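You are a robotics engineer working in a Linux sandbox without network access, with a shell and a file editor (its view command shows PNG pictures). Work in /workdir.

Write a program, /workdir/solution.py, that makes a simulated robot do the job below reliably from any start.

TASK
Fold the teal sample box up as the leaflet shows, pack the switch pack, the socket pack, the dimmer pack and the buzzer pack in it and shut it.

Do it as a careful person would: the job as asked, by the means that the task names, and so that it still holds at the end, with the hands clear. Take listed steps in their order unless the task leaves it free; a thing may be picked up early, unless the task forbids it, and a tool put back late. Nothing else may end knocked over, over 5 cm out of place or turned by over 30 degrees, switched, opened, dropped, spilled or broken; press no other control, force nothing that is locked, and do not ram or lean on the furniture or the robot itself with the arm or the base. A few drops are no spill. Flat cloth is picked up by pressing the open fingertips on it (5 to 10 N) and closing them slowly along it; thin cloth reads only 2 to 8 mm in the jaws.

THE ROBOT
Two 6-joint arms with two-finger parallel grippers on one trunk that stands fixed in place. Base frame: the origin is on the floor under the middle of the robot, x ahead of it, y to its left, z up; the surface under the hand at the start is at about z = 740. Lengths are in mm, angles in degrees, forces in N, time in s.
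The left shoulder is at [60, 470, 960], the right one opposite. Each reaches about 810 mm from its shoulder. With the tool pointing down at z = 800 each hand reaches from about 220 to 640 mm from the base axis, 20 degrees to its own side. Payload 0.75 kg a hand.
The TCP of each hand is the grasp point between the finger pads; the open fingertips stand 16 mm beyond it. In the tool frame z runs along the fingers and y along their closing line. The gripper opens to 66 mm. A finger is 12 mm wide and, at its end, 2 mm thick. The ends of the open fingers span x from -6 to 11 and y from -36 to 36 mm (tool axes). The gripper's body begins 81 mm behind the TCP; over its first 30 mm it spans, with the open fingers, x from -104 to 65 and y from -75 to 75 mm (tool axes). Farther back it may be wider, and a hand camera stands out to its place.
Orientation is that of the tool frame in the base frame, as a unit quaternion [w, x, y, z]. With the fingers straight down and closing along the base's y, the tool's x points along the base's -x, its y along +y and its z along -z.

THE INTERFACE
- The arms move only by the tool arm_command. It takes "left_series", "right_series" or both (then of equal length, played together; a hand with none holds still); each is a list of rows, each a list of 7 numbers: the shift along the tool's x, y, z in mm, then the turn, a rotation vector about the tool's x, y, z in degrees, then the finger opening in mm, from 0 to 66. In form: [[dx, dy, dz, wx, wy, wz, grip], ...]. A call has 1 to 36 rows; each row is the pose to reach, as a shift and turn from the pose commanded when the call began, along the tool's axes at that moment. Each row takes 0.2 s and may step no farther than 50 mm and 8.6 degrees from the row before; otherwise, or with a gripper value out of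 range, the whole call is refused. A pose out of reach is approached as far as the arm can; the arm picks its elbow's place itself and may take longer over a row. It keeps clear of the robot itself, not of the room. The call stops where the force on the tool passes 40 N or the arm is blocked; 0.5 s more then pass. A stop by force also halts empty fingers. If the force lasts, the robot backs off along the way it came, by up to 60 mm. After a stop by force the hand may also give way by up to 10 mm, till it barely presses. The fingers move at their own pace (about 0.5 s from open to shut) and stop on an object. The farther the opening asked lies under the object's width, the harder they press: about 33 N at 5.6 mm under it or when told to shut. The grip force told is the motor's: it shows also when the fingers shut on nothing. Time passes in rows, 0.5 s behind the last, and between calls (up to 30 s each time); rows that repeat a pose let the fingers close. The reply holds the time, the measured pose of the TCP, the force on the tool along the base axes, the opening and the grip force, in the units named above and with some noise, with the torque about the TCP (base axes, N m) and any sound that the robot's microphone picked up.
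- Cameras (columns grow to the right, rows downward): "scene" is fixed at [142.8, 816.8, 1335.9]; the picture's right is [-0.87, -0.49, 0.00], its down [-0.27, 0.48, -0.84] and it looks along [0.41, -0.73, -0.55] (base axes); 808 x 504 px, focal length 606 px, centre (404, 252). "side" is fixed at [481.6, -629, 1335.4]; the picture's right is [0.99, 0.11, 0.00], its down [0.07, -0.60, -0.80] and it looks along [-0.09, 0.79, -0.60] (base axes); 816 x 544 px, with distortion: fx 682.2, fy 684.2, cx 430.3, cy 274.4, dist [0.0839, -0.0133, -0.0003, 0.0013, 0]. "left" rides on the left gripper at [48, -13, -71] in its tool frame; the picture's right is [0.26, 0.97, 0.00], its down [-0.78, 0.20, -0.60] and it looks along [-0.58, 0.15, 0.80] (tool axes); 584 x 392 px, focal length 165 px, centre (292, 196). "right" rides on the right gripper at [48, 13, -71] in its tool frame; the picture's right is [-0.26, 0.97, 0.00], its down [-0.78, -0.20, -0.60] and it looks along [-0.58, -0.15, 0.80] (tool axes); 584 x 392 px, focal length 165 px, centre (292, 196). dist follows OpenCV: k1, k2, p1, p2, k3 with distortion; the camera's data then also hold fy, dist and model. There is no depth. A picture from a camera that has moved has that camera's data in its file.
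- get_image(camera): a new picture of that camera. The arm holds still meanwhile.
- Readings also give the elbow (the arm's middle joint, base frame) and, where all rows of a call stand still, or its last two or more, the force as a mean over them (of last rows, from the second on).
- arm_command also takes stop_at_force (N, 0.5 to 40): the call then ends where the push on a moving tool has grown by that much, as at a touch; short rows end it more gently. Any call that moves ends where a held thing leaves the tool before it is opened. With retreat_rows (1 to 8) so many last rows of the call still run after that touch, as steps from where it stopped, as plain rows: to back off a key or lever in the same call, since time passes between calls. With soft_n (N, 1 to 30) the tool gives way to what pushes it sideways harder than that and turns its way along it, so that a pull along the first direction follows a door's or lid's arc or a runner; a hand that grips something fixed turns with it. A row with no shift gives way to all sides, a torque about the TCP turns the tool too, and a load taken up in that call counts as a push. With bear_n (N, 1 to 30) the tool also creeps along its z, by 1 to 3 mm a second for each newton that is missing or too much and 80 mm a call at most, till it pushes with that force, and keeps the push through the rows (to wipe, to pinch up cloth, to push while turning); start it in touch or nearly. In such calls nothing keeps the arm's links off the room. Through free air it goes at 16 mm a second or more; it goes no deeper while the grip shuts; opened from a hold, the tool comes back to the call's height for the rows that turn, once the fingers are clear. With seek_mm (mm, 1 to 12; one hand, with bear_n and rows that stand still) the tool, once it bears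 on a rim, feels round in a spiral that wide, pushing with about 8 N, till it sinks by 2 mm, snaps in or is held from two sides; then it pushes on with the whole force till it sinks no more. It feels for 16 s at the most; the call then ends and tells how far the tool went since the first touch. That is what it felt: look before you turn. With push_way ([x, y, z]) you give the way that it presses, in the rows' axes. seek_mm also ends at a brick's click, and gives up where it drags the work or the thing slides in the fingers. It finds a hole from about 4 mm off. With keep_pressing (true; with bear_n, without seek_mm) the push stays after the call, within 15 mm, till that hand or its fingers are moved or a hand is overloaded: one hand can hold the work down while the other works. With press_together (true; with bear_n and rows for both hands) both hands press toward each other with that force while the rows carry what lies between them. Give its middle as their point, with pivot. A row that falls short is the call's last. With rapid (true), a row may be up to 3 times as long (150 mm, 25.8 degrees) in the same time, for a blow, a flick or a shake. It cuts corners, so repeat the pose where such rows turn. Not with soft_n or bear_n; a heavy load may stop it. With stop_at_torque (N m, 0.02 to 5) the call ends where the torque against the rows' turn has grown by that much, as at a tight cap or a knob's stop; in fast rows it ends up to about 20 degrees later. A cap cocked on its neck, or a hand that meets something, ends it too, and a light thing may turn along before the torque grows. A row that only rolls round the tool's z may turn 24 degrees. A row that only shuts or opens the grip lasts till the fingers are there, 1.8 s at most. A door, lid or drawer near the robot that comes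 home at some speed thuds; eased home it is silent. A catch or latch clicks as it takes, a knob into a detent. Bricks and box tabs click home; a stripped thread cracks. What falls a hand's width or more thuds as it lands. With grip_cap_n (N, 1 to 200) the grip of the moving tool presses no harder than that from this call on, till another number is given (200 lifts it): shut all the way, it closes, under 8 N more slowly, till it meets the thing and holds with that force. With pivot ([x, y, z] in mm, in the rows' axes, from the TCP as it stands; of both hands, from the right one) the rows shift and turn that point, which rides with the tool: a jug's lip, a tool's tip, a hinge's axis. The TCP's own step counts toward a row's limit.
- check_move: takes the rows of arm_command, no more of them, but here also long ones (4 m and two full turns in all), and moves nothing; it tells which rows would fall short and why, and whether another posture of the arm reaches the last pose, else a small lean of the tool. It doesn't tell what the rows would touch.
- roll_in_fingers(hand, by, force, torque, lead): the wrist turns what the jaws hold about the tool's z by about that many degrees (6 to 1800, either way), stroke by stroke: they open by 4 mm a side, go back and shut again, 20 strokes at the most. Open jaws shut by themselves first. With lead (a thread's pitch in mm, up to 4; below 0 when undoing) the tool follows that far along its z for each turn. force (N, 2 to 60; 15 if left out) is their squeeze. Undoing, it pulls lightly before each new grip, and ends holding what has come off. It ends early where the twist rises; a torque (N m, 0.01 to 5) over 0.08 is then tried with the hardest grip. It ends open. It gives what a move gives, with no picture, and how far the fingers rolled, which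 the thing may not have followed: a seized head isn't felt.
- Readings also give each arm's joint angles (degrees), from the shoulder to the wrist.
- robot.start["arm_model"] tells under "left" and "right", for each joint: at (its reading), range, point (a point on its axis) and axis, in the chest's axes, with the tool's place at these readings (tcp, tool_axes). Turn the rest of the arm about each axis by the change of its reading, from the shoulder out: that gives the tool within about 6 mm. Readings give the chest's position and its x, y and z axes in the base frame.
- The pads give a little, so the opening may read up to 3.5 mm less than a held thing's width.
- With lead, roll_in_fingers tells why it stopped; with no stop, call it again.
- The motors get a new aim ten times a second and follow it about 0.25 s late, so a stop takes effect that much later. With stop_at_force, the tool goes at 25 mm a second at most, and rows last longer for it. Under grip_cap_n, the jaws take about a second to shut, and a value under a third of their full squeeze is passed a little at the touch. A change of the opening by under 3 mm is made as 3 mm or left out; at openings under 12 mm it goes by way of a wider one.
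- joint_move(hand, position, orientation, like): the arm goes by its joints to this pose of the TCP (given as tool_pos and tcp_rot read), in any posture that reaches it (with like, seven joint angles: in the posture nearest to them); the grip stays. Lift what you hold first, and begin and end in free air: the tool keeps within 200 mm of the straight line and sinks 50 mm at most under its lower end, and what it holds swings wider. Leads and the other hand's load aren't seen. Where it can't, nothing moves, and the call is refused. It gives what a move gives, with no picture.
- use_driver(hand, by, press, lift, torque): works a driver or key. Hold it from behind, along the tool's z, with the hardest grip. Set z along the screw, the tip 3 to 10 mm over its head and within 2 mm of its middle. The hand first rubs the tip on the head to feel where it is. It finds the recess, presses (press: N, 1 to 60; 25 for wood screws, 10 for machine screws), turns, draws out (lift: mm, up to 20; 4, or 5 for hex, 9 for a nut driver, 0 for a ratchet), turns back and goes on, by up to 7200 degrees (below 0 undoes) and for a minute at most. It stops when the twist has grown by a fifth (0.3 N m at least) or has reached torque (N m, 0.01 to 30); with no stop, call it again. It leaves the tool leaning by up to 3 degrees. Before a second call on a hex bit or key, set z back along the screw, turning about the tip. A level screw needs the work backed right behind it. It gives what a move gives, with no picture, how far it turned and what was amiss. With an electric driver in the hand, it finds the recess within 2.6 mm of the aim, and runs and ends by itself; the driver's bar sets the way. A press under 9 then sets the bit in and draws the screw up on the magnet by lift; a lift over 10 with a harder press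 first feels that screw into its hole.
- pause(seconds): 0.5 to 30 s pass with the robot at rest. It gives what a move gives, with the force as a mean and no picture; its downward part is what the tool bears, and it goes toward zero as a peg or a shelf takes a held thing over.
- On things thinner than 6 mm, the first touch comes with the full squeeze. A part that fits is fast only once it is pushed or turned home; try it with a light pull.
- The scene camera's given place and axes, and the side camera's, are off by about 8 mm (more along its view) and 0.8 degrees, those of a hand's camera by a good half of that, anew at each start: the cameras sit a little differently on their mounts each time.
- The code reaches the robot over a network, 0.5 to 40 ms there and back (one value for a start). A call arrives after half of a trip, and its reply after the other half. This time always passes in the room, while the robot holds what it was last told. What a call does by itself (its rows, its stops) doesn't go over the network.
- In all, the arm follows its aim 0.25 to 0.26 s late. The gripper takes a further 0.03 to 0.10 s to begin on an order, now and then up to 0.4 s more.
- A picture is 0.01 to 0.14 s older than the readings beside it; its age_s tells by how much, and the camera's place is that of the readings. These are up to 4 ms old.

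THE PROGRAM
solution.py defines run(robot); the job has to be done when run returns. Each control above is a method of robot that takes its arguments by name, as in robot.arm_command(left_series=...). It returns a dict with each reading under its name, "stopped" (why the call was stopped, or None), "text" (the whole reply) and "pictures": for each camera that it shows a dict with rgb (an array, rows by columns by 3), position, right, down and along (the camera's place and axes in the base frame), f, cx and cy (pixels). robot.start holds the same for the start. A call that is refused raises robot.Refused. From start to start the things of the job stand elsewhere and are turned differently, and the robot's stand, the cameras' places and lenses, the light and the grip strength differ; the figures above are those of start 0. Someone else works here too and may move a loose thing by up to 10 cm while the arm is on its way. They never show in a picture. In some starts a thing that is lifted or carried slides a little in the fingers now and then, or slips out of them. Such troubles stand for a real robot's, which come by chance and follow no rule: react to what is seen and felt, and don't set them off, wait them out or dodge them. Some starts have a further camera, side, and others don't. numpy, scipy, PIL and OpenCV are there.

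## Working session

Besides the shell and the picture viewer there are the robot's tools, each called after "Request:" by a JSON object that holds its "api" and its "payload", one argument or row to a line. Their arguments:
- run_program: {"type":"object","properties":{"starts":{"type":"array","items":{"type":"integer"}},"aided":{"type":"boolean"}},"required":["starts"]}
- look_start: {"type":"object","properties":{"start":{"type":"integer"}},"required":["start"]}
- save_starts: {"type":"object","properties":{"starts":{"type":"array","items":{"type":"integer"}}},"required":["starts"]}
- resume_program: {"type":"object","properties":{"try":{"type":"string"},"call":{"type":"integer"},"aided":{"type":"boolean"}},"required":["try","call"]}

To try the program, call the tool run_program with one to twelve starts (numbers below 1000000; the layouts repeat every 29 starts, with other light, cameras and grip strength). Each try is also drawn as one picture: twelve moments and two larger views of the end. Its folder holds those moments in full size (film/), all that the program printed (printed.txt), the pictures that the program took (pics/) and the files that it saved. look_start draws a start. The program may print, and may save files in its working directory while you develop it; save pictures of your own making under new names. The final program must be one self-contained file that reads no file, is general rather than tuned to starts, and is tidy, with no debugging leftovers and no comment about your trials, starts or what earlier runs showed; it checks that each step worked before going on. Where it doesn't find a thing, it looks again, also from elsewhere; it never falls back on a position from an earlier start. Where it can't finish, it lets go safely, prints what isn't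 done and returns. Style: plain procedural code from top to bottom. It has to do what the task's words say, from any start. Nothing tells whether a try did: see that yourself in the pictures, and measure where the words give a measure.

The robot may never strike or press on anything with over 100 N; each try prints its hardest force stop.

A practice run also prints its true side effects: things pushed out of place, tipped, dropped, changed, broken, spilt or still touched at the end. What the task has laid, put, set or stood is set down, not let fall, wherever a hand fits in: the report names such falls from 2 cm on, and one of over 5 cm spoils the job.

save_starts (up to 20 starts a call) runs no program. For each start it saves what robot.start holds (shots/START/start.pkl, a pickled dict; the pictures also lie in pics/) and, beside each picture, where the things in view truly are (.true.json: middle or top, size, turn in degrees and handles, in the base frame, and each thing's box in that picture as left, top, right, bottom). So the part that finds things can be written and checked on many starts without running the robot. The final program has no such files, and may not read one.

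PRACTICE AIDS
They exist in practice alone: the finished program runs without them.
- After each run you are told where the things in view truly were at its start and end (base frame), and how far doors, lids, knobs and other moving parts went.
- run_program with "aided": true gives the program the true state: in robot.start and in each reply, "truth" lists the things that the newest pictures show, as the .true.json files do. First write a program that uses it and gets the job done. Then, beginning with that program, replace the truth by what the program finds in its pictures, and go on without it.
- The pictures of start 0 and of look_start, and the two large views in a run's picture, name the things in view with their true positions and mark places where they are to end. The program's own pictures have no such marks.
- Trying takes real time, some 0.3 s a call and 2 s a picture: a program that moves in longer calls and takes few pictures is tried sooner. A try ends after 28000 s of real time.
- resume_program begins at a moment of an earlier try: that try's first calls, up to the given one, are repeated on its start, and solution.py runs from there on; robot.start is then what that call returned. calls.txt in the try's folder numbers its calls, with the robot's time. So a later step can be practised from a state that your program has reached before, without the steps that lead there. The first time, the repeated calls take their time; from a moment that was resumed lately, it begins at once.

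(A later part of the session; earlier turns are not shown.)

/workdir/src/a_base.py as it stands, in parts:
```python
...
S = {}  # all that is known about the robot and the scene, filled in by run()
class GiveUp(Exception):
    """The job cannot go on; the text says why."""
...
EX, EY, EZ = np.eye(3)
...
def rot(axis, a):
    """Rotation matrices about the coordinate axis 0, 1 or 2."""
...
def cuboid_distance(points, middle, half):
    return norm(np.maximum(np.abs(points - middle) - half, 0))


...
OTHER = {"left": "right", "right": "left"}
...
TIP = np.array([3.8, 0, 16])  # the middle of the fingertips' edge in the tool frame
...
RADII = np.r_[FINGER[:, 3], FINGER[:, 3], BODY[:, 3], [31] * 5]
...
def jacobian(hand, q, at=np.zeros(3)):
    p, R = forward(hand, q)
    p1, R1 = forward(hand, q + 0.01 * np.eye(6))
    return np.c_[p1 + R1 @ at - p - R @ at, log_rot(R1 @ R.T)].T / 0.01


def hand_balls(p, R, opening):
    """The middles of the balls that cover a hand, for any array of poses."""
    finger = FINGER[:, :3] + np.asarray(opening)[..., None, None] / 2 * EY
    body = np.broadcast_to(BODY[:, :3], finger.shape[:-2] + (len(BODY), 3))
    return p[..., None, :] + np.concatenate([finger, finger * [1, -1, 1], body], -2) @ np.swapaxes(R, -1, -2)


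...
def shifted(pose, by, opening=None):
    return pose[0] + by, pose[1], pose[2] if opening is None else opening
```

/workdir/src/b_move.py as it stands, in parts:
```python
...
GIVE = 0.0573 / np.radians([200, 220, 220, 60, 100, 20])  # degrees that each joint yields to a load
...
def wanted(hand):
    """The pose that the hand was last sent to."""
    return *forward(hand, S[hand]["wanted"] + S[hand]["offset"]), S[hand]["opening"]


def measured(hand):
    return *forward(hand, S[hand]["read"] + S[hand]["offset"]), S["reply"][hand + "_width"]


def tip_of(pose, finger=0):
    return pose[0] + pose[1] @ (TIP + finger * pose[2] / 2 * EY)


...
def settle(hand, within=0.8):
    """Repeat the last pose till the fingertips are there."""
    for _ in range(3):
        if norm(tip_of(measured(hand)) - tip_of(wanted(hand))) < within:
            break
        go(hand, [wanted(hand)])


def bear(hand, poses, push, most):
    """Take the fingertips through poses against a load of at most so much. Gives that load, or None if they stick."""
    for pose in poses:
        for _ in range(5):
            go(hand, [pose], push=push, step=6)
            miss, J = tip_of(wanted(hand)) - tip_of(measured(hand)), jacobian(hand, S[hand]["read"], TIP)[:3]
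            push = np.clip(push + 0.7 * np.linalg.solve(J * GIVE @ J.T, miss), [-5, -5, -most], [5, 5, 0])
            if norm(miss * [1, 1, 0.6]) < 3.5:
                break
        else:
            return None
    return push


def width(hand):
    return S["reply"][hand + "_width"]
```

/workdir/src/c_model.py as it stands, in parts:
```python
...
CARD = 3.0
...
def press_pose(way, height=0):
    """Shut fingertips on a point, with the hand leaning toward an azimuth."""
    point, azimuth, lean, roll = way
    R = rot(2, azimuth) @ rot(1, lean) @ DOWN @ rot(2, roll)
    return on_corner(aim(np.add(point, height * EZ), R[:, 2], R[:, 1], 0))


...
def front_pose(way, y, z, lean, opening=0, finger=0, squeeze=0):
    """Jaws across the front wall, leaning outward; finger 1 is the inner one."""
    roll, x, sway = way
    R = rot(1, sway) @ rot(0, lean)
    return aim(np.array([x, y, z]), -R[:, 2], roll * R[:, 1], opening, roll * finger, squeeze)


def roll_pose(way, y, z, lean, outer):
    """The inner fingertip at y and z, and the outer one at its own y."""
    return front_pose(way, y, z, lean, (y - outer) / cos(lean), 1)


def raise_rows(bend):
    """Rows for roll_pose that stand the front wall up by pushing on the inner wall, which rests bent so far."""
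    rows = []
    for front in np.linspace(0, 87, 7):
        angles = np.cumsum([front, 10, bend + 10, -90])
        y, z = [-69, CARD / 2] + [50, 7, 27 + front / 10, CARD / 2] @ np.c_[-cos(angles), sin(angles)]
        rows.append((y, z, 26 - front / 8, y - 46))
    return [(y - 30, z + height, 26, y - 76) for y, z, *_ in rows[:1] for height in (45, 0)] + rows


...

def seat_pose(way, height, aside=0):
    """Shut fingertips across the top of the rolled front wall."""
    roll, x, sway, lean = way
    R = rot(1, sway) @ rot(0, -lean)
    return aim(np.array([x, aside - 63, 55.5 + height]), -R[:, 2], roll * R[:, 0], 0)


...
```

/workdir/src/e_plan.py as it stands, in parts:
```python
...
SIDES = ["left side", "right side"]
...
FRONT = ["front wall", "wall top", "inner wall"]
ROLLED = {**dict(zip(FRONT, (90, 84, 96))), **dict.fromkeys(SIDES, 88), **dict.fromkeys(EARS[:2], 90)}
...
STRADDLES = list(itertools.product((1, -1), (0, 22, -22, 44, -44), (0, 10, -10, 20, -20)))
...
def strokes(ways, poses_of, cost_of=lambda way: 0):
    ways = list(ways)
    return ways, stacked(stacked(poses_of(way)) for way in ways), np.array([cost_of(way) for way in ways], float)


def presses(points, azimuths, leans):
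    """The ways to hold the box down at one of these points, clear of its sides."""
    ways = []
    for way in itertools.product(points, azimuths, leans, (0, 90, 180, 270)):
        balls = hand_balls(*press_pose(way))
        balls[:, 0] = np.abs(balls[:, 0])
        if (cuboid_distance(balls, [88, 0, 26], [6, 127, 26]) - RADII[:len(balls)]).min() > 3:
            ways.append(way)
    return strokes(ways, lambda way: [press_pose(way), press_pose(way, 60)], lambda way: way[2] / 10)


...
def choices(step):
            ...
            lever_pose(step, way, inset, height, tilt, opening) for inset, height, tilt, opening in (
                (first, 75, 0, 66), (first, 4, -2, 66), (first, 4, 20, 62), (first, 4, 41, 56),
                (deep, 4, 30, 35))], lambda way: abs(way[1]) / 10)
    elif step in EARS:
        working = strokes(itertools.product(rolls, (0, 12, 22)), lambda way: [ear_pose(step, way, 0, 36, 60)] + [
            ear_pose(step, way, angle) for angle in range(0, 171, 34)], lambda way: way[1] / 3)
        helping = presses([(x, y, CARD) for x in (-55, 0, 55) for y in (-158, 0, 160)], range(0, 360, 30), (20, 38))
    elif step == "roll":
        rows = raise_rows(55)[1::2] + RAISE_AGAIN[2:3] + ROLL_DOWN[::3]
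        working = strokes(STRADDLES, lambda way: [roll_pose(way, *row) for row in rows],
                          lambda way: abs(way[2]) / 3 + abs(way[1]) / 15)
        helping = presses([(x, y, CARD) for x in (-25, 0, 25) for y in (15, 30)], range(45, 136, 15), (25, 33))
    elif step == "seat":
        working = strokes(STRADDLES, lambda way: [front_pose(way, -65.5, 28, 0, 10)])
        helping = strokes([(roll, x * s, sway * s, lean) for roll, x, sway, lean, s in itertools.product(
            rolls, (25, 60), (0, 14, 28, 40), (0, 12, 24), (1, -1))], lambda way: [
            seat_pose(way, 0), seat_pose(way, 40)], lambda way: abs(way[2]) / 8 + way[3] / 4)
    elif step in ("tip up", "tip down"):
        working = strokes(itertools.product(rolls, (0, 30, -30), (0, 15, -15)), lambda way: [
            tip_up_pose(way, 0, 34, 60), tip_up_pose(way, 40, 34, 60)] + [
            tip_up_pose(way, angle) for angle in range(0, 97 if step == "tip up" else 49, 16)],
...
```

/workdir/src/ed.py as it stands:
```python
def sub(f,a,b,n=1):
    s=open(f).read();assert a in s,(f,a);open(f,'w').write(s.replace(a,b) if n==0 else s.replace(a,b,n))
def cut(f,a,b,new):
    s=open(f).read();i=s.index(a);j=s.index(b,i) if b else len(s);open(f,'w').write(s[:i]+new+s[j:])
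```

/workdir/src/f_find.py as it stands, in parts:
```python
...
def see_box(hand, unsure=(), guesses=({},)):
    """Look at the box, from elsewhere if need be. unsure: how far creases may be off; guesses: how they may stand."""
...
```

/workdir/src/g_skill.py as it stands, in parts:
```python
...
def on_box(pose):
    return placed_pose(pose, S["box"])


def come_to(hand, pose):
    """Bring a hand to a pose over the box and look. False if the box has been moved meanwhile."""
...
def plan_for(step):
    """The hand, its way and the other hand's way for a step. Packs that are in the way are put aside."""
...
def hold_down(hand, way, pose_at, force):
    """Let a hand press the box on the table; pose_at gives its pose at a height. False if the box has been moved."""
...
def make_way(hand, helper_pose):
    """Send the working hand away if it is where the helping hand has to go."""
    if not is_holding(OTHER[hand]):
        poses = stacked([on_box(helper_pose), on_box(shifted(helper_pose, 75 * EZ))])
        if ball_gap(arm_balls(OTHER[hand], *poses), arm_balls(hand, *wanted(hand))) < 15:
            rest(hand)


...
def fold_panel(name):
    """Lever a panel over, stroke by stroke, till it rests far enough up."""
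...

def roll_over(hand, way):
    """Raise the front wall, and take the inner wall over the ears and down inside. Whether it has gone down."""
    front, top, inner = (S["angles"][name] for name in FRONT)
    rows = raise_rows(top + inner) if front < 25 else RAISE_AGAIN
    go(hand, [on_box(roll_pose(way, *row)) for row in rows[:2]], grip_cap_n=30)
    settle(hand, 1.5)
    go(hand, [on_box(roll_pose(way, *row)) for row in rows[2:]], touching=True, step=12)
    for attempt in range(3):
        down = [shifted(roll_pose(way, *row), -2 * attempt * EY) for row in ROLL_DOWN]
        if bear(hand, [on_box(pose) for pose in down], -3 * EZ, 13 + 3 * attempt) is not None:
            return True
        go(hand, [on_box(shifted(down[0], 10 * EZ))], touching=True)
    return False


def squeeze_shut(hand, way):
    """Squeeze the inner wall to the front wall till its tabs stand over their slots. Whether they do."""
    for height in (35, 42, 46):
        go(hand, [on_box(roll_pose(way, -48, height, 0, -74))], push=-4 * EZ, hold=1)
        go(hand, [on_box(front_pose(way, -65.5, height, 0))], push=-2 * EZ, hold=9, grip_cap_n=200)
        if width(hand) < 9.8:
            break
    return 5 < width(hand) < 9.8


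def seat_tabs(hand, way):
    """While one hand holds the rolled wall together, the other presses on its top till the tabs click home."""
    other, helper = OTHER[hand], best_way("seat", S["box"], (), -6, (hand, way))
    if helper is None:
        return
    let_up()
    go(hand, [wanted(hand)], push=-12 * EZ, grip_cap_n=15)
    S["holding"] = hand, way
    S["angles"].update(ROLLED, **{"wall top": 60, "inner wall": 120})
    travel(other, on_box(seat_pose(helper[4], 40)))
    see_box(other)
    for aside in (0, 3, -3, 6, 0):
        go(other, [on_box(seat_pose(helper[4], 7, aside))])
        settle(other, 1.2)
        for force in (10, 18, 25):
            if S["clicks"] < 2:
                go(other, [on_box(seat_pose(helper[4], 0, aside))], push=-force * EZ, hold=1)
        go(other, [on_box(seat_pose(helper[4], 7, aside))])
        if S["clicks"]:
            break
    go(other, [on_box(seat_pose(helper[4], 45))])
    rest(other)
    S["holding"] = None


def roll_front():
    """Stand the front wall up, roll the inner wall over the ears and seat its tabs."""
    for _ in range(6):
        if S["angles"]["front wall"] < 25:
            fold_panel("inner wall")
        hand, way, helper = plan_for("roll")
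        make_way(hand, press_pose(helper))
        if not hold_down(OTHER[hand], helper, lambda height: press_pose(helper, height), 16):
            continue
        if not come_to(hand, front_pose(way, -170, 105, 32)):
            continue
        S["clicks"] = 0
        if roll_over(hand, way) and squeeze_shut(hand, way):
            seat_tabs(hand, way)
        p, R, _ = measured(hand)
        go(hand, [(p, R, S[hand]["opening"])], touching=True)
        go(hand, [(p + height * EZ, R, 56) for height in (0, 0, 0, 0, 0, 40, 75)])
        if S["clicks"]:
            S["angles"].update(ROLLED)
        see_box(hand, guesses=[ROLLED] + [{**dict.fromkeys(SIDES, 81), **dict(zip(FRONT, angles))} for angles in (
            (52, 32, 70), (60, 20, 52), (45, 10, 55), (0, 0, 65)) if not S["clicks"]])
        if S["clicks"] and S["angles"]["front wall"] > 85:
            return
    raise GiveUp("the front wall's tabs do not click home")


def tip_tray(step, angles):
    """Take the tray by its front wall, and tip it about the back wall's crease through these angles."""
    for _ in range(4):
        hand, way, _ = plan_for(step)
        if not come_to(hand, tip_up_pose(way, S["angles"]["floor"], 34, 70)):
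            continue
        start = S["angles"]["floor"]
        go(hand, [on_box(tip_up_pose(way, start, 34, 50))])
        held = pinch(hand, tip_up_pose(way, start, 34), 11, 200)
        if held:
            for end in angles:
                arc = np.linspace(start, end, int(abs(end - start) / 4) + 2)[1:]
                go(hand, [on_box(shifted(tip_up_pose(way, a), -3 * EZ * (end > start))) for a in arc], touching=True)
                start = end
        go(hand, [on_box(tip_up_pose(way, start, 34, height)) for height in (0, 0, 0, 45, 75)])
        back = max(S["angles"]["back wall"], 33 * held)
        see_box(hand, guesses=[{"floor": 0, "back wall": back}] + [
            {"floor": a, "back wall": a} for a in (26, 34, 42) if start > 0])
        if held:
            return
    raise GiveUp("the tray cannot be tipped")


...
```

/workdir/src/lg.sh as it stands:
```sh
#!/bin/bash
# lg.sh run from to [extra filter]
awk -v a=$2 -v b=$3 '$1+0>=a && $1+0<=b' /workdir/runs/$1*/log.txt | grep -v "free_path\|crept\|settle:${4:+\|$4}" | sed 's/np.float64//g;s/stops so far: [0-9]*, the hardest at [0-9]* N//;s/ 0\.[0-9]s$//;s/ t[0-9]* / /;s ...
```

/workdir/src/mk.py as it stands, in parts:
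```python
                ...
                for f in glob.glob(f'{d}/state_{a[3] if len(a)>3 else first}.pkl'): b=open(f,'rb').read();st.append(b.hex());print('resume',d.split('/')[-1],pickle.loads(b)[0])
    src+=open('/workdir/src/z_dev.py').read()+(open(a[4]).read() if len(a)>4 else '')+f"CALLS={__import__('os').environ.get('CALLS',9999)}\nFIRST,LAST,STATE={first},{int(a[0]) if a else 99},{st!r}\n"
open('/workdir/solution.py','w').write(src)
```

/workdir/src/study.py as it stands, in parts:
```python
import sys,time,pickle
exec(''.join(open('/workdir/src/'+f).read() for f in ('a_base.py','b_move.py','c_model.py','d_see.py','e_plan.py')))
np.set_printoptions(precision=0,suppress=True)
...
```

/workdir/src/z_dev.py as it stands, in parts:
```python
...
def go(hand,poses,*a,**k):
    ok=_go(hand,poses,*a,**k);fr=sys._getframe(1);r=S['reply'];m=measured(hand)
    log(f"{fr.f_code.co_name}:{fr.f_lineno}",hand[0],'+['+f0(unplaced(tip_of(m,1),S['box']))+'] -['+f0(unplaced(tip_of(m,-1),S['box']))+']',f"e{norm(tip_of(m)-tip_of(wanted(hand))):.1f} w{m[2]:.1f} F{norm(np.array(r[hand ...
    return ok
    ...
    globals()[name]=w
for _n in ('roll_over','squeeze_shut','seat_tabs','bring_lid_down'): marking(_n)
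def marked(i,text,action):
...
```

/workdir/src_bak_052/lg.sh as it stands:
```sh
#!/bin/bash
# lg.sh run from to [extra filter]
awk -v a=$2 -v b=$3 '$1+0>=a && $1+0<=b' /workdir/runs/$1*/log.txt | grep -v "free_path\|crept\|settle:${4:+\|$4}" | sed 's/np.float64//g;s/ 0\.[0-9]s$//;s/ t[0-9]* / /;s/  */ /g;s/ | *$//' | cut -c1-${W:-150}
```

```bash
cd /workdir/src; W=125 bash lg.sh 054 283 520 'travel\|plan_for\|pinch\|slide_box\|let_up' | sed 's/roll_over/ro/;s/squeeze_shut/sq/' | head -120
```

```text
285 track left d[-1.4 -0.2 0.1] at 383.5 174.8 23.1 n110 s0.94 
286 lever:1664 l +[1 -124 14] -[1 -181 12] e2.7 w56.9 F4
287 lever:1669 l +[-1 -122 5] -[-1 -179 3] e2.1 w56.9 F33
291 lever:1671 l +[-1 -118 2] -[-1 -175 -1] e3.8 w56.9 F19
292 lever:1672 l +[-1 -118 2] -[-1 -174 -0] e2.6 w55.8 F21
293 lever:1675 l +[-0 -120 3] -[-0 -174 1] e5.5 w53.6 F31 | 384 177 y23 z2 t0 
294 lever:1669 l +[-1 -121 7] -[-1 -178 5] e1.3 w57.6 F35
298 lever:1671 l +[-0 -120 2] -[-0 -178 0] e2.2 w57.6 F25
299 lever:1672 l +[-0 -120 2] -[-0 -173 0] e2.3 w52.6 F28
300 lever:1678 l +[0 -121 3] -[-0 -158 36] e1.5 w49.3 F20 | 383 178 y23 z2 t0 WT=9 IW=38 
301 lever:1682 l +[-1 -120 3] -[-1 -165 25] e2.6 w50.8 F16 | WT=1 IW=15 
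302 lever:1685 l +[-1 -123 90] -[-0 -189 90] e1.1 w65.9 F9 | 381 181 y23 z2 t0 
303 track left d[-2.0 5.0 0.0] at 381.5 179.8 23.1 n106 s0.92 IW=17/15~1.5
304 lever:1664 l +[1 -112 31] -[1 -178 31] e2.9 w65.9 F8
305 lever:1669 l +[0 -111 8] -[0 -177 8] e1.5 w65.9 F9
309 lever:1671 l +[-0 -109 2] -[-0 -175 2] e2.2 w65.9 F28
310 lever:1672 l +[-0 -109 2] -[-0 -171 2] e1.8 w62.6 F34
311 lever:1678 l +[1 -113 4] -[0 -150 37] e1.7 w49.0 F26 | 380 183 y23 z2 t0 WT=4 IW=65 
312 lever:1682 l +[-1 -109 3] -[-1 -159 25] e3.1 w55.4 F16 | 380 183 y23 z1 t0 WT=2 IW=29 
313 lever:1685 l +[0 -112 89] -[-0 -177 89] e1.6 w65.5 F9 | 380 183 y23 z2 t0 
314 track left d[-1.0 1.9 -0.0] at 380.5 181.7 23.0 n109 s0.86 IW=32/28~1.3
315 lever:1664 l +[-0 -108 40] -[0 -174 41] e0.5 w65.5 F9
316 lever:1667 l +[0 -107 18] -[-0 -172 18] e1.5 w65.5 F6
317 lever:1669 l +[0 -103 6] -[0 -169 6] e1.8 w65.5 F9
321 lever:1671 l +[-1 -100 2] -[-1 -166 2] e4.2 w65.9 F20
322 lever:1672 l +[-1 -102 3] -[-1 -160 2] e3.8 w58.3 F23 | 379 185 y23 z2 t0 IW=35 
323 lever:1678 l +[-1 -102 3] -[-1 -131 27] e4.5 w37.4 F22 | WT=13 IW=90 
324 lever:1682 l +[-1 -100 3] -[-1 -149 21] e4.7 w52.2 F15 | WT=5 IW=63 
325 lever:1685 l +[-0 -106 89] -[-0 -172 89] e1.9 w65.9 F10 | 379 186 y23 z2 t0 WT=3 IW=44 
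326 track left d[-1.1 2.5 -0.0] at 379.4 184.2 23.0 n120 s0.91 IW=48/44~1.0
327 lever:1664 l +[1 -101 52] -[0 -167 53] e2.5 w65.9 F8
330 lever:1667 l +[-1 -99 32] -[-1 -165 32] e3.7 w65.9 F8
331 lever:1669 l +[-0 -94 7] -[-0 -160 7] e0.9 w65.9 F9
335 lever:1671 l +[-0 -90 2] -[-0 -156 2] e4.1 w65.9 F18
336 lever:1672 l +[-0 -90 2] -[-0 -147 1] e6.4 w56.5 F17 | WT=4 IW=55 
337 lever:1678 l +[0 -91 4] -[0 -115 22] e5.7 w29.9 F22 | WT=12 IW=113 
338 lever:1682 l +[0 -90 3] -[0 -140 14] e4.6 w51.1 F15 | WT=4 IW=75 
339 lever:1685 l +[1 -96 91] -[1 -162 91] e2.1 w65.9 F10 | 377 188 y23 z2 t0 WT=3 IW=56 
340 track left d[-1.8 1.9 -0.2] at 377.6 186.1 22.8 n118 s0.86 IW=60/56~1.0
340 better_spot ([], [array([335., 100., -15.])]) 4.2s
342 track left d[-0.0 1.7 -0.1] at 377.6 187.8 22.7 n63 s0.83 
348 track left d[2.3 4.7 0.2] at 336.1 103.9 -14.6 n64 s0.80 
348 best_carry switch pack ('right', (180, 0), array([ 320., -205., 30.]))
352 carry:1522 r +[56 -202 37] -[16 -255 38] e1.5 w65.9 F6
356 carry:1524 r +[57 -201 11] -[16 -253 11] e1.3 w65.9 F5
357 carry:1527 r +[52 -206 12] -[20 -248 12] e0.6 w52.6 F12 | swi:312 -122 755 y-142 t0 
358 carry:1535 r +[53 -204 26] -[22 -246 26] e2.1 w52.6 F8 | swi:314 -121 769 y-142 t0 
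360 carry:1544 r +[81 -284 19] -[44 -320 19] e1.1 w52.6 F11 | swi:319 -201 762 y-150 t0 
361 carry:1545 r +[80 -286 11] -[43 -323 12] e1.7 w52.6 F15 | swi:317 -203 755 y-150 t0 
362 carry:1546 r +[83 -283 9] -[39 -328 9] e4.1 w62.6 F5
363 carry:1547 r +[84 -280 82] -[39 -324 82] e1.0 w62.6 F8
365 track left d[-0.0 -1.4 0.3] at 336.1 102.5 -14.3 n73 s0.87 
366 hold_down:1629 l +[-26 24 9] -[-26 24 9] e1.8 w0.0 F8 | LB=78 
368 hold_down:1632 l +[-29 29 5] -[-29 29 5] e4.6 w0.0 F22 | 334 105 y-14 z1 t0 LS=76 LB=74 
370 track right d[-1.5 -1.0 0.2] at 334.6 101.5 -14.1 n98 s0.84 LB=89/74 IW=60/56
371 ro:1752 r +[20 -161 30] -[20 -207 8] e2.2 w50.8 F4
373 ro:1754 r +[24 -38 67] -[24 -84 55] e2.7 w47.5 F19 | WT=2 
374 bear:334 r +[22 -43 52] -[22 -94 40] e10.2 w51.5 F4
375 bear:334 r +[22 -43 51] -[22 -94 40] e10.8 w51.5 F15
376 bear:334 r +[23 -38 56] -[22 -88 44] e5.1 w51.5 F9
377 bear:334 r +[22 -41 47] -[21 -92 38] e5.8 w51.5 F20
378 bear:334 r +[22 -40 48] -[21 -91 39] e4.7 w51.5 F21
379 bear:334 r +[22 -40 43] -[22 -88 38] e0.6 w47.5 F23
380 bear:334 r +[22 -46 33] -[21 -87 33] e2.1 w40.7 F25
381 sq:1766 r +[21 -57 22] -[21 -82 22] e15.5 w25.6 F27
382 sq:1767 r +[19 -70 18] -[19 -72 18] e18.2 w1.4 F18 | RS=85 RF=83 
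383 roll_front:1813 r +[19 -69 17] -[19 -71 17] e1.3 w1.4 F15 | RS=86 
384 roll_front:1814 r +[20 -42 90] -[19 -98 92] e2.2 w56.5 F8 | RS=81 RF=89 
385 track right None
385 track right None
385 track right None
385 track right None
385 track right d[0.8 1.7 0.1] at 335.4 103.2 -14.0 n73 s0.78 LS=80/76 LB=89/74 IW=60/56
387 track right d[-0.6 -1.7 0.1] at 334.8 101.6 -14.0 n100 s0.87 LB=89/74
388 ro:1752 r +[23 -163 31] -[23 -209 8] e2.1 w51.5 F6
390 ro:1754 r +[22 -38 66] -[22 -85 54] e3.0 w48.2 F20
391 bear:334 r +[20 -44 51] -[20 -94 40] e11.3 w51.1 F4
392 bear:334 r +[20 -43 52] -[20 -93 40] e10.4 w51.1 F14
393 bear:334 r +[22 -37 58] -[22 -86 45] e3.3 w51.1 F7
394 bear:334 r +[22 -42 47] -[22 -92 39] e6.1 w51.1 F21
395 bear:334 r +[23 -38 50] -[23 -89 41] e2.3 w51.1 F19
396 bear:334 r +[21 -42 40] -[21 -89 35] e3.4 w47.2 F22
397 bear:334 r +[23 -46 33] -[23 -87 33] e2.0 w41.4 F25
398 sq:1766 r +[21 -58 20] -[21 -84 21] e17.9 w26.3 F27
399 sq:1767 r +[19 -72 16] -[19 -74 16] e20.3 w1.4 F20 | RS=85 RF=81 
400 roll_front:1813 r +[18 -75 12] -[18 -76 12] e4.7 w1.4 F6 | RS=89 RF=79 
401 roll_front:1814 r +[19 -47 88] -[19 -102 90] e2.8 w55.4 F7 | RS=81 
402 track right None
402 track right None
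402 track right None
402 track right d[0.8 1.1 -0.1] at 335.6 102.6 -14.0 n64 s0.72 LS=80/76 LB=89/74 WT=7/2
402 track right d[0.8 1.0 -0.0] at 335.6 102.6 -14.0 n63 s0.72 LS=80/76 LB=89/74 IW=61/56
404 track right d[0.5 1.4 0.1] at 336.1 104.0 -13.9 n96 s0.89 LS=80/76 LB=89/74 IW=52/56
405 ro:1752 r +[19 -165 26] -[19 -212 4] e4.2 w51.5 F5
408 ro:1754 r +[20 -37 70] -[20 -84 57] e2.0 w48.2 F19
409 bear:334 r +[19 -43 54] -[19 -92 42] e8.9 w51.1 F3
410 bear:334 r +[19 -43 53] -[19 -93 41] e9.6 w51.1 F7
411 bear:334 r +[25 -37 59] -[24 -87 46] e3.3 w51.1 F5
412 bear:334 r +[23 -39 54] -[23 -89 45] e2.1 w51.1 F21
413 bear:334 r +[21 -40 43] -[21 -87 37] e1.5 w47.2 F22
414 bear:334 r +[23 -45 35] -[23 -86 34] e0.9 w41.0 F26
415 sq:1766 r +[20 -56 23] -[20 -83 24] e14.7 w26.3 F27
416 sq:1767 r +[17 -72 18] -[17 -72 18] e18.9 w0.7 F21 | RS=86 RF=85 
417 roll_front:1813 r +[16 -72 17] -[16 -73 17] e1.6 w0.7 F8 | RS=87 
418 roll_front:1814 r +[15 -44 93] -[16 -100 95] e1.5 w56.2 F7 | RS=81 
419 track right None
419 track right None
419 track right None
419 track right d[-0.8 -0.6 -0.0] at 335.3 103.4 -13.9 n73 s0.81 LS=80/76 LB=89/74
419 track right d[-0.7 -0.8 -0.0] at 335.4 103.3 -13.9 n72 s0.80 LS=81/76 LB=89/74 IW=60/56
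421 track right d[0.2 0.2 -0.0] at 335.5 103.6 -14.0 n96 s0.91 LB=89/74
422 ro:1752 r +[21 -163 29] -[21 -209 6] e0.9 w51.5 F5
423 ro:1754 r +[23 -37 67] -[23 -84 54] e2.7 w48.2 F19 | WT=3 
424 bear:334 r +[22 -43 52] -[22 -93 40] e9.9 w51.1 F4
425 bear:334 r +[21 -44 51] -[20 -94 39] e11.6 w51.1 F14
426 bear:334 r +[21 -40 53] -[21 -90 41] e8.0 w51.1 F3
427 bear:334 r +[22 -40 53] -[21 -90 41] e7.8 w51.1 F7
428 bear:334 r +[21 -43 52] -[21 -92 40] e9.9 w51.1 F5
429 ro:1759 r +[23 -38 68] -[22 -88 56] e2.5 w51.1 F8
430 bear:334 r +[22 -45 51] -[22 -94 40] e10.2 w51.1 F7
```

```bash
cd /workdir/src
python3 - <<'E'
from ed import *
cut('c_model.py','def raise_rows','def seat_pose','''def lift_pose(way, y, z):
    """The outer fingertip at y and z, with the inner wall standing between the jaws."""
    return front_pose(way, y, z, 40, 60, -1)


# The ways that lift the front wall by its far end, that stand it up with the inner wall over the ears, and that take
# the inner wall down inside. The front wall stays short of upright, so that the sides can close in and the ears sink.
LIFT = [(-168, 5), (-130, 4.5), (-128.5, 10), (-127, 18), (-122, 27), (-113, 34), (-100, 39), (-87, 41), (-76, 41)]
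STAND_UP = [(-140, 120, 42, -170), (-140, 61, 42, -170), (-100, 63, 42, -130), (-70, 66, 42, -100), (-43, 66, 42, -73.5)]
ROLL_DOWN = [(-42, 57, 33, -73.5), (-43, 49, 24, -73.5), (-46, 41, 12, -73), (-50, 35, 0, -73)]


''')
cut('e_plan.py','def presses','    return strokes(ways, lambda way: [press_pose(way)','''def presses(points, azimuths, leans, *cuboids):
    """The ways to hold the box down at one of these points, clear of its sides and of cuboids (middle, half size)."""
    ways = []
    for way in itertools.product(points, azimuths, leans, (0, 90, 180, 270)):
        balls = hand_balls(*press_pose(way))
        balls[:, 0] = np.abs(balls[:, 0])
        if all((cuboid_distance(balls, *cuboid) - RADII[:len(balls)]).min() > 3
               for cuboid in (([88, 0, 26], [6, 127, 26]), *cuboids)):
            ways.append(way)
''')
cut('e_plan.py','        rows = raise_rows(55)','    elif step == "seat"','''        working = strokes(STRADDLES, lambda way: [lift_pose(way, *point) for point in LIFT[::4]] + [
            roll_pose(way, *row) for row in STAND_UP[1::3] + ROLL_DOWN[1::2]],
            lambda way: abs(way[2]) / 3 + abs(way[1]) / 15)
        helping = presses([(x, y, CARD) for x in (-25, 0, 25) for y in (5, 15, 28)], range(30, 151, 15), (17, 25, 33),
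                          ([55, 67, 28], [31, 2, 28]), ([0, -45, 50], [82, 28, 35]))
''')
cut('b_move.py','def bear','def width(hand)','''def bear(hand, poses, most):
    """Take the fingertips down through poses against a load of at most so much. Gives the load; None if they stick."""
    push = -2 * EZ
    for pose in poses:
        for _ in range(5):
            go(hand, [pose], push=push, step=6)
            miss, J = tip_of(wanted(hand)) - tip_of(measured(hand)), jacobian(hand, S[hand]["read"], TIP)[:3]
            push = np.clip(push + 0.7 * np.linalg.solve(J * GIVE @ J.T, miss), [-5, -5, -most], [5, 5, 0])
            if miss[2] > -4.5:
                break
        else:
            return None
    return push


''')
cut('g_skill.py','def roll_over','def seat_tabs','''def lift_front(hand, way):
    """Get the outer fingertip under the root of the inner wall, and crease the front wall by lifting that."""
    inward, poses = rot(2, S["box"][2]) @ EY, [on_box(lift_pose(way, *point)) for point in LIFT]
    go(hand, [shifted(poses[0], 55 * EZ), poses[0]], grip_cap_n=30)
    settle(hand, 1.2)
    go(hand, poses[1:2], touching=True)
    go(hand, poses[1:2], push=4 * inward, hold=1)
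    go(hand, poses[2:5], push=5 * inward + 1.5 * EZ, step=5)
    go(hand, poses[5:], push=2 * inward, step=10, hold=1)
    go(hand, [on_box(lift_pose(way, *point)) for point in ((-88, 41), (-105, 37), (-128, 34), (-132, 90))], step=10)


def roll_over(hand, way):
    """Stand the front wall up, and take the inner wall over the ears and down inside. Whether it has gone down."""
    go(hand, [on_box(roll_pose(way, *row)) for row in STAND_UP[:2]], grip_cap_n=30)
    settle(hand, 1.5)
    go(hand, [on_box(roll_pose(way, *row)) for row in STAND_UP[2:]], touching=True, step=12)
    for attempt in range(3):
        down = [on_box(shifted(roll_pose(way, *row), -2 * attempt * EY)) for row in ROLL_DOWN]
        if bear(hand, down, 11 + 3 * attempt) is not None:
            return True
        go(hand, [shifted(down[0], 8 * EZ)], touching=True)
    return False


def squeeze_shut(hand, way):
    """Squeeze the inner wall to the front wall till its tabs stand over their slots. Whether they do."""
    for height in (35, 42, 46):
        go(hand, [on_box(front_pose(way, -65.5, height, 0))], push=-2 * EZ, hold=9, grip_cap_n=200)
        if width(hand) < 9.8:
            return width(hand) > 5
        go(hand, [on_box(roll_pose(way, -50, z, 0, -73)) for z in (height, height, height + 7)], touching=True)
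    return False


''')
cut('g_skill.py','def roll_front','def tip_tray','''def roll_front():
    """Stand the front wall up, roll the inner wall over the ears and seat its tabs."""
    for _ in range(9):
        if S["angles"]["front wall"] < 8:
            fold_panel("inner wall")
        hand, way, helper = plan_for("roll")
        make_way(hand, press_pose(helper))
        if not hold_down(OTHER[hand], helper, lambda height: press_pose(helper, height), 16):
            continue
        if not come_to(hand, lift_pose(way, -168, 85)):
            continue
        if S["angles"]["front wall"] < 25:
            lift_front(hand, way)
            see_box(hand, {"front wall": 8}, [{"front wall": angle} for angle in (0, 28, 44)])
            continue
        S["clicks"] = 0
        if roll_over(hand, way) and squeeze_shut(hand, way):
            seat_tabs(hand, way)
        p, R, _ = measured(hand)
        go(hand, [(p, R, S[hand]["opening"])], touching=True)
        go(hand, [(p + height * EZ, R, 56) for height in (0, 0, 0, 0, 0, 40, 75)])
        if S["clicks"]:
            S["angles"].update(ROLLED)
        see_box(hand, guesses=[ROLLED] + [{**dict.fromkeys(SIDES, 81), **dict(zip(FRONT, angles))} for angles in (
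            (52, 32, 70), (50, 10, 58), (15, 5, 65)) if not S["clicks"]])
        if S["clicks"] and S["angles"]["front wall"] > 85:
            return
    raise GiveUp("the front wall's tabs do not click home")


''')
sub('z_dev.py',"('roll_over',","('lift_front','roll_over',")
sub('z_dev.py',"time_s|chest|stop|","time_s|chest|stop|force stops|")
E
grep -a "stops so far" ../runs/053*/log.txt | head -1 | cut -c1-200; (timeout 560 python3 study.py 0 1 3 4 7 8 9 > /tmp/s1.txt &  timeout 560 python3 study.py 13 16 17 18 22 27 28 > /tmp/s2.txt; wait); cat /tmp/s1.txt /tmp/s2.txt | sed 's/\. /./g;s/  */ /g' | cut -c1-190
```

```text
345 t593 roll_over:1743 r +[1 -44 51] -[1 -70 49] e0.0 w26.6 F22 | RS=92 LF=106 RF=107 FW=89 WT=86 stops so far: 1, the hardest at 40 N STOP stopped in row 6 (right hand): the force on the tool passed
0 [437.186.-22.] .......->[380. 60.-15.]L1p1 roR22 (1,44,0)(1,-60,-14,24) ....liL28 7
1 [368.171.-19.] lsL5 ......->[350.120. 0.]L1p0 roR20 (1,-44,-10)(-1,60,40,24) ->[395.120. 0.]L1p0 ....liL46 7
3 [336.114. 71.] ....->[395.100. 60.]L1p0 ..->[320. 40. 15.]L1p1 .roR21 (1,-44,-10)(-1,60,40,24) ->[335. 40. 15.]L1p0 .->[485. 40. 45.]L1p0 ...nospot li!! 3
4 [367. 97.-29.] ..->[380. 80.-30.]L1p0 .....roR19 (1,22,10)(-1,-60,-14,24) ->[365. 40.-15.]L1p0 ....liL28 7
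7 [381.102. 11.] lsL5 ..->[365. 80.-30.]L2p0 ....roR20 (1,44,10)(-1,-60,-14,0) ->[365. 40.-15.]L1p0 ....liL28 8
8 [431.108.-23.] .->[350.140. 0.]L1p0 ......roR14 (1,-44,-10)(1,60,40,24) ->[395.140. 0.]L1p0 ....liL40 8
9 [ 494. 318.-182.] ..->[ 365. 160.-345.]L1p0 .....P roR19 (1,-44,-20)(-1,60,40,12) ->[ 395. 140.-360.]L1p0 ....liL40 10
13 [321.156. 18.] .->[365.200. 45.]L1p0 .->[335.160. 15.]L1p0 ..->[380.200. 45.]L1p0 lbL9 .->[335.140. 15.]L1p0 .roR22 (1,-44,-10)(-1,60,40,24) ->[365.100. 15.]L1p0 .->[485. 40. 45.]L1p2 ...
16 [423.178. 14.] ......->[335.140. 15.]L1p0 .roR22 (1,-44,-10)(-1,60,40,24) ->[395.140. 0.]L1p0 ....liL40 3
17 [448.244. -8.] .......->[395. 60.-30.]L1p1 roR22 (1,22,10)(-1,-60,-28,12) ->[395. 60.-15.]L1p0 ....liL30 3
18 [389.192. 12.] .......->[365.160. 45.]L2p0 P roR15 (1,-44,-20)(1,60,40,0) ->[395.140. 0.]L1p0 ....liL40 4
22 [428. 41. 14.] .->[365.160. 15.]L1p0 ......roR19 (1,-44,-20)(-1,60,40,12) ->[395.140. -0.]L1p0 ....liL40 10
27 [370.164. 18.] lsL5 ......P roR17 (1,-44,-20)(1,60,40,12) ->[395.140. 0.]L1p0 ....liL40 1
28 [268.348. 33.] .->[365.300. 45.]L1p1 .->[365.140. 15.]L1p2 ....->[335.140. 15.]L1p0 .roR22 (1,-44,-10)(-1,60,40,24) ->[395. 40. 0.]L1p0 ....liL9 4
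```

```bash
cd /workdir/src; wc -l *.py
```

```text
   211 a_base.py
   137 b_move.py
   235 c_model.py
   371 d_see.py
    41 dry.py
   314 e_plan.py
     4 ed.py
   216 f_find.py
   468 g_skill.py
    35 h_main.py
    12 mk.py
    24 rv.py
    26 study.py
    83 z_dev.py
  2177 total
```

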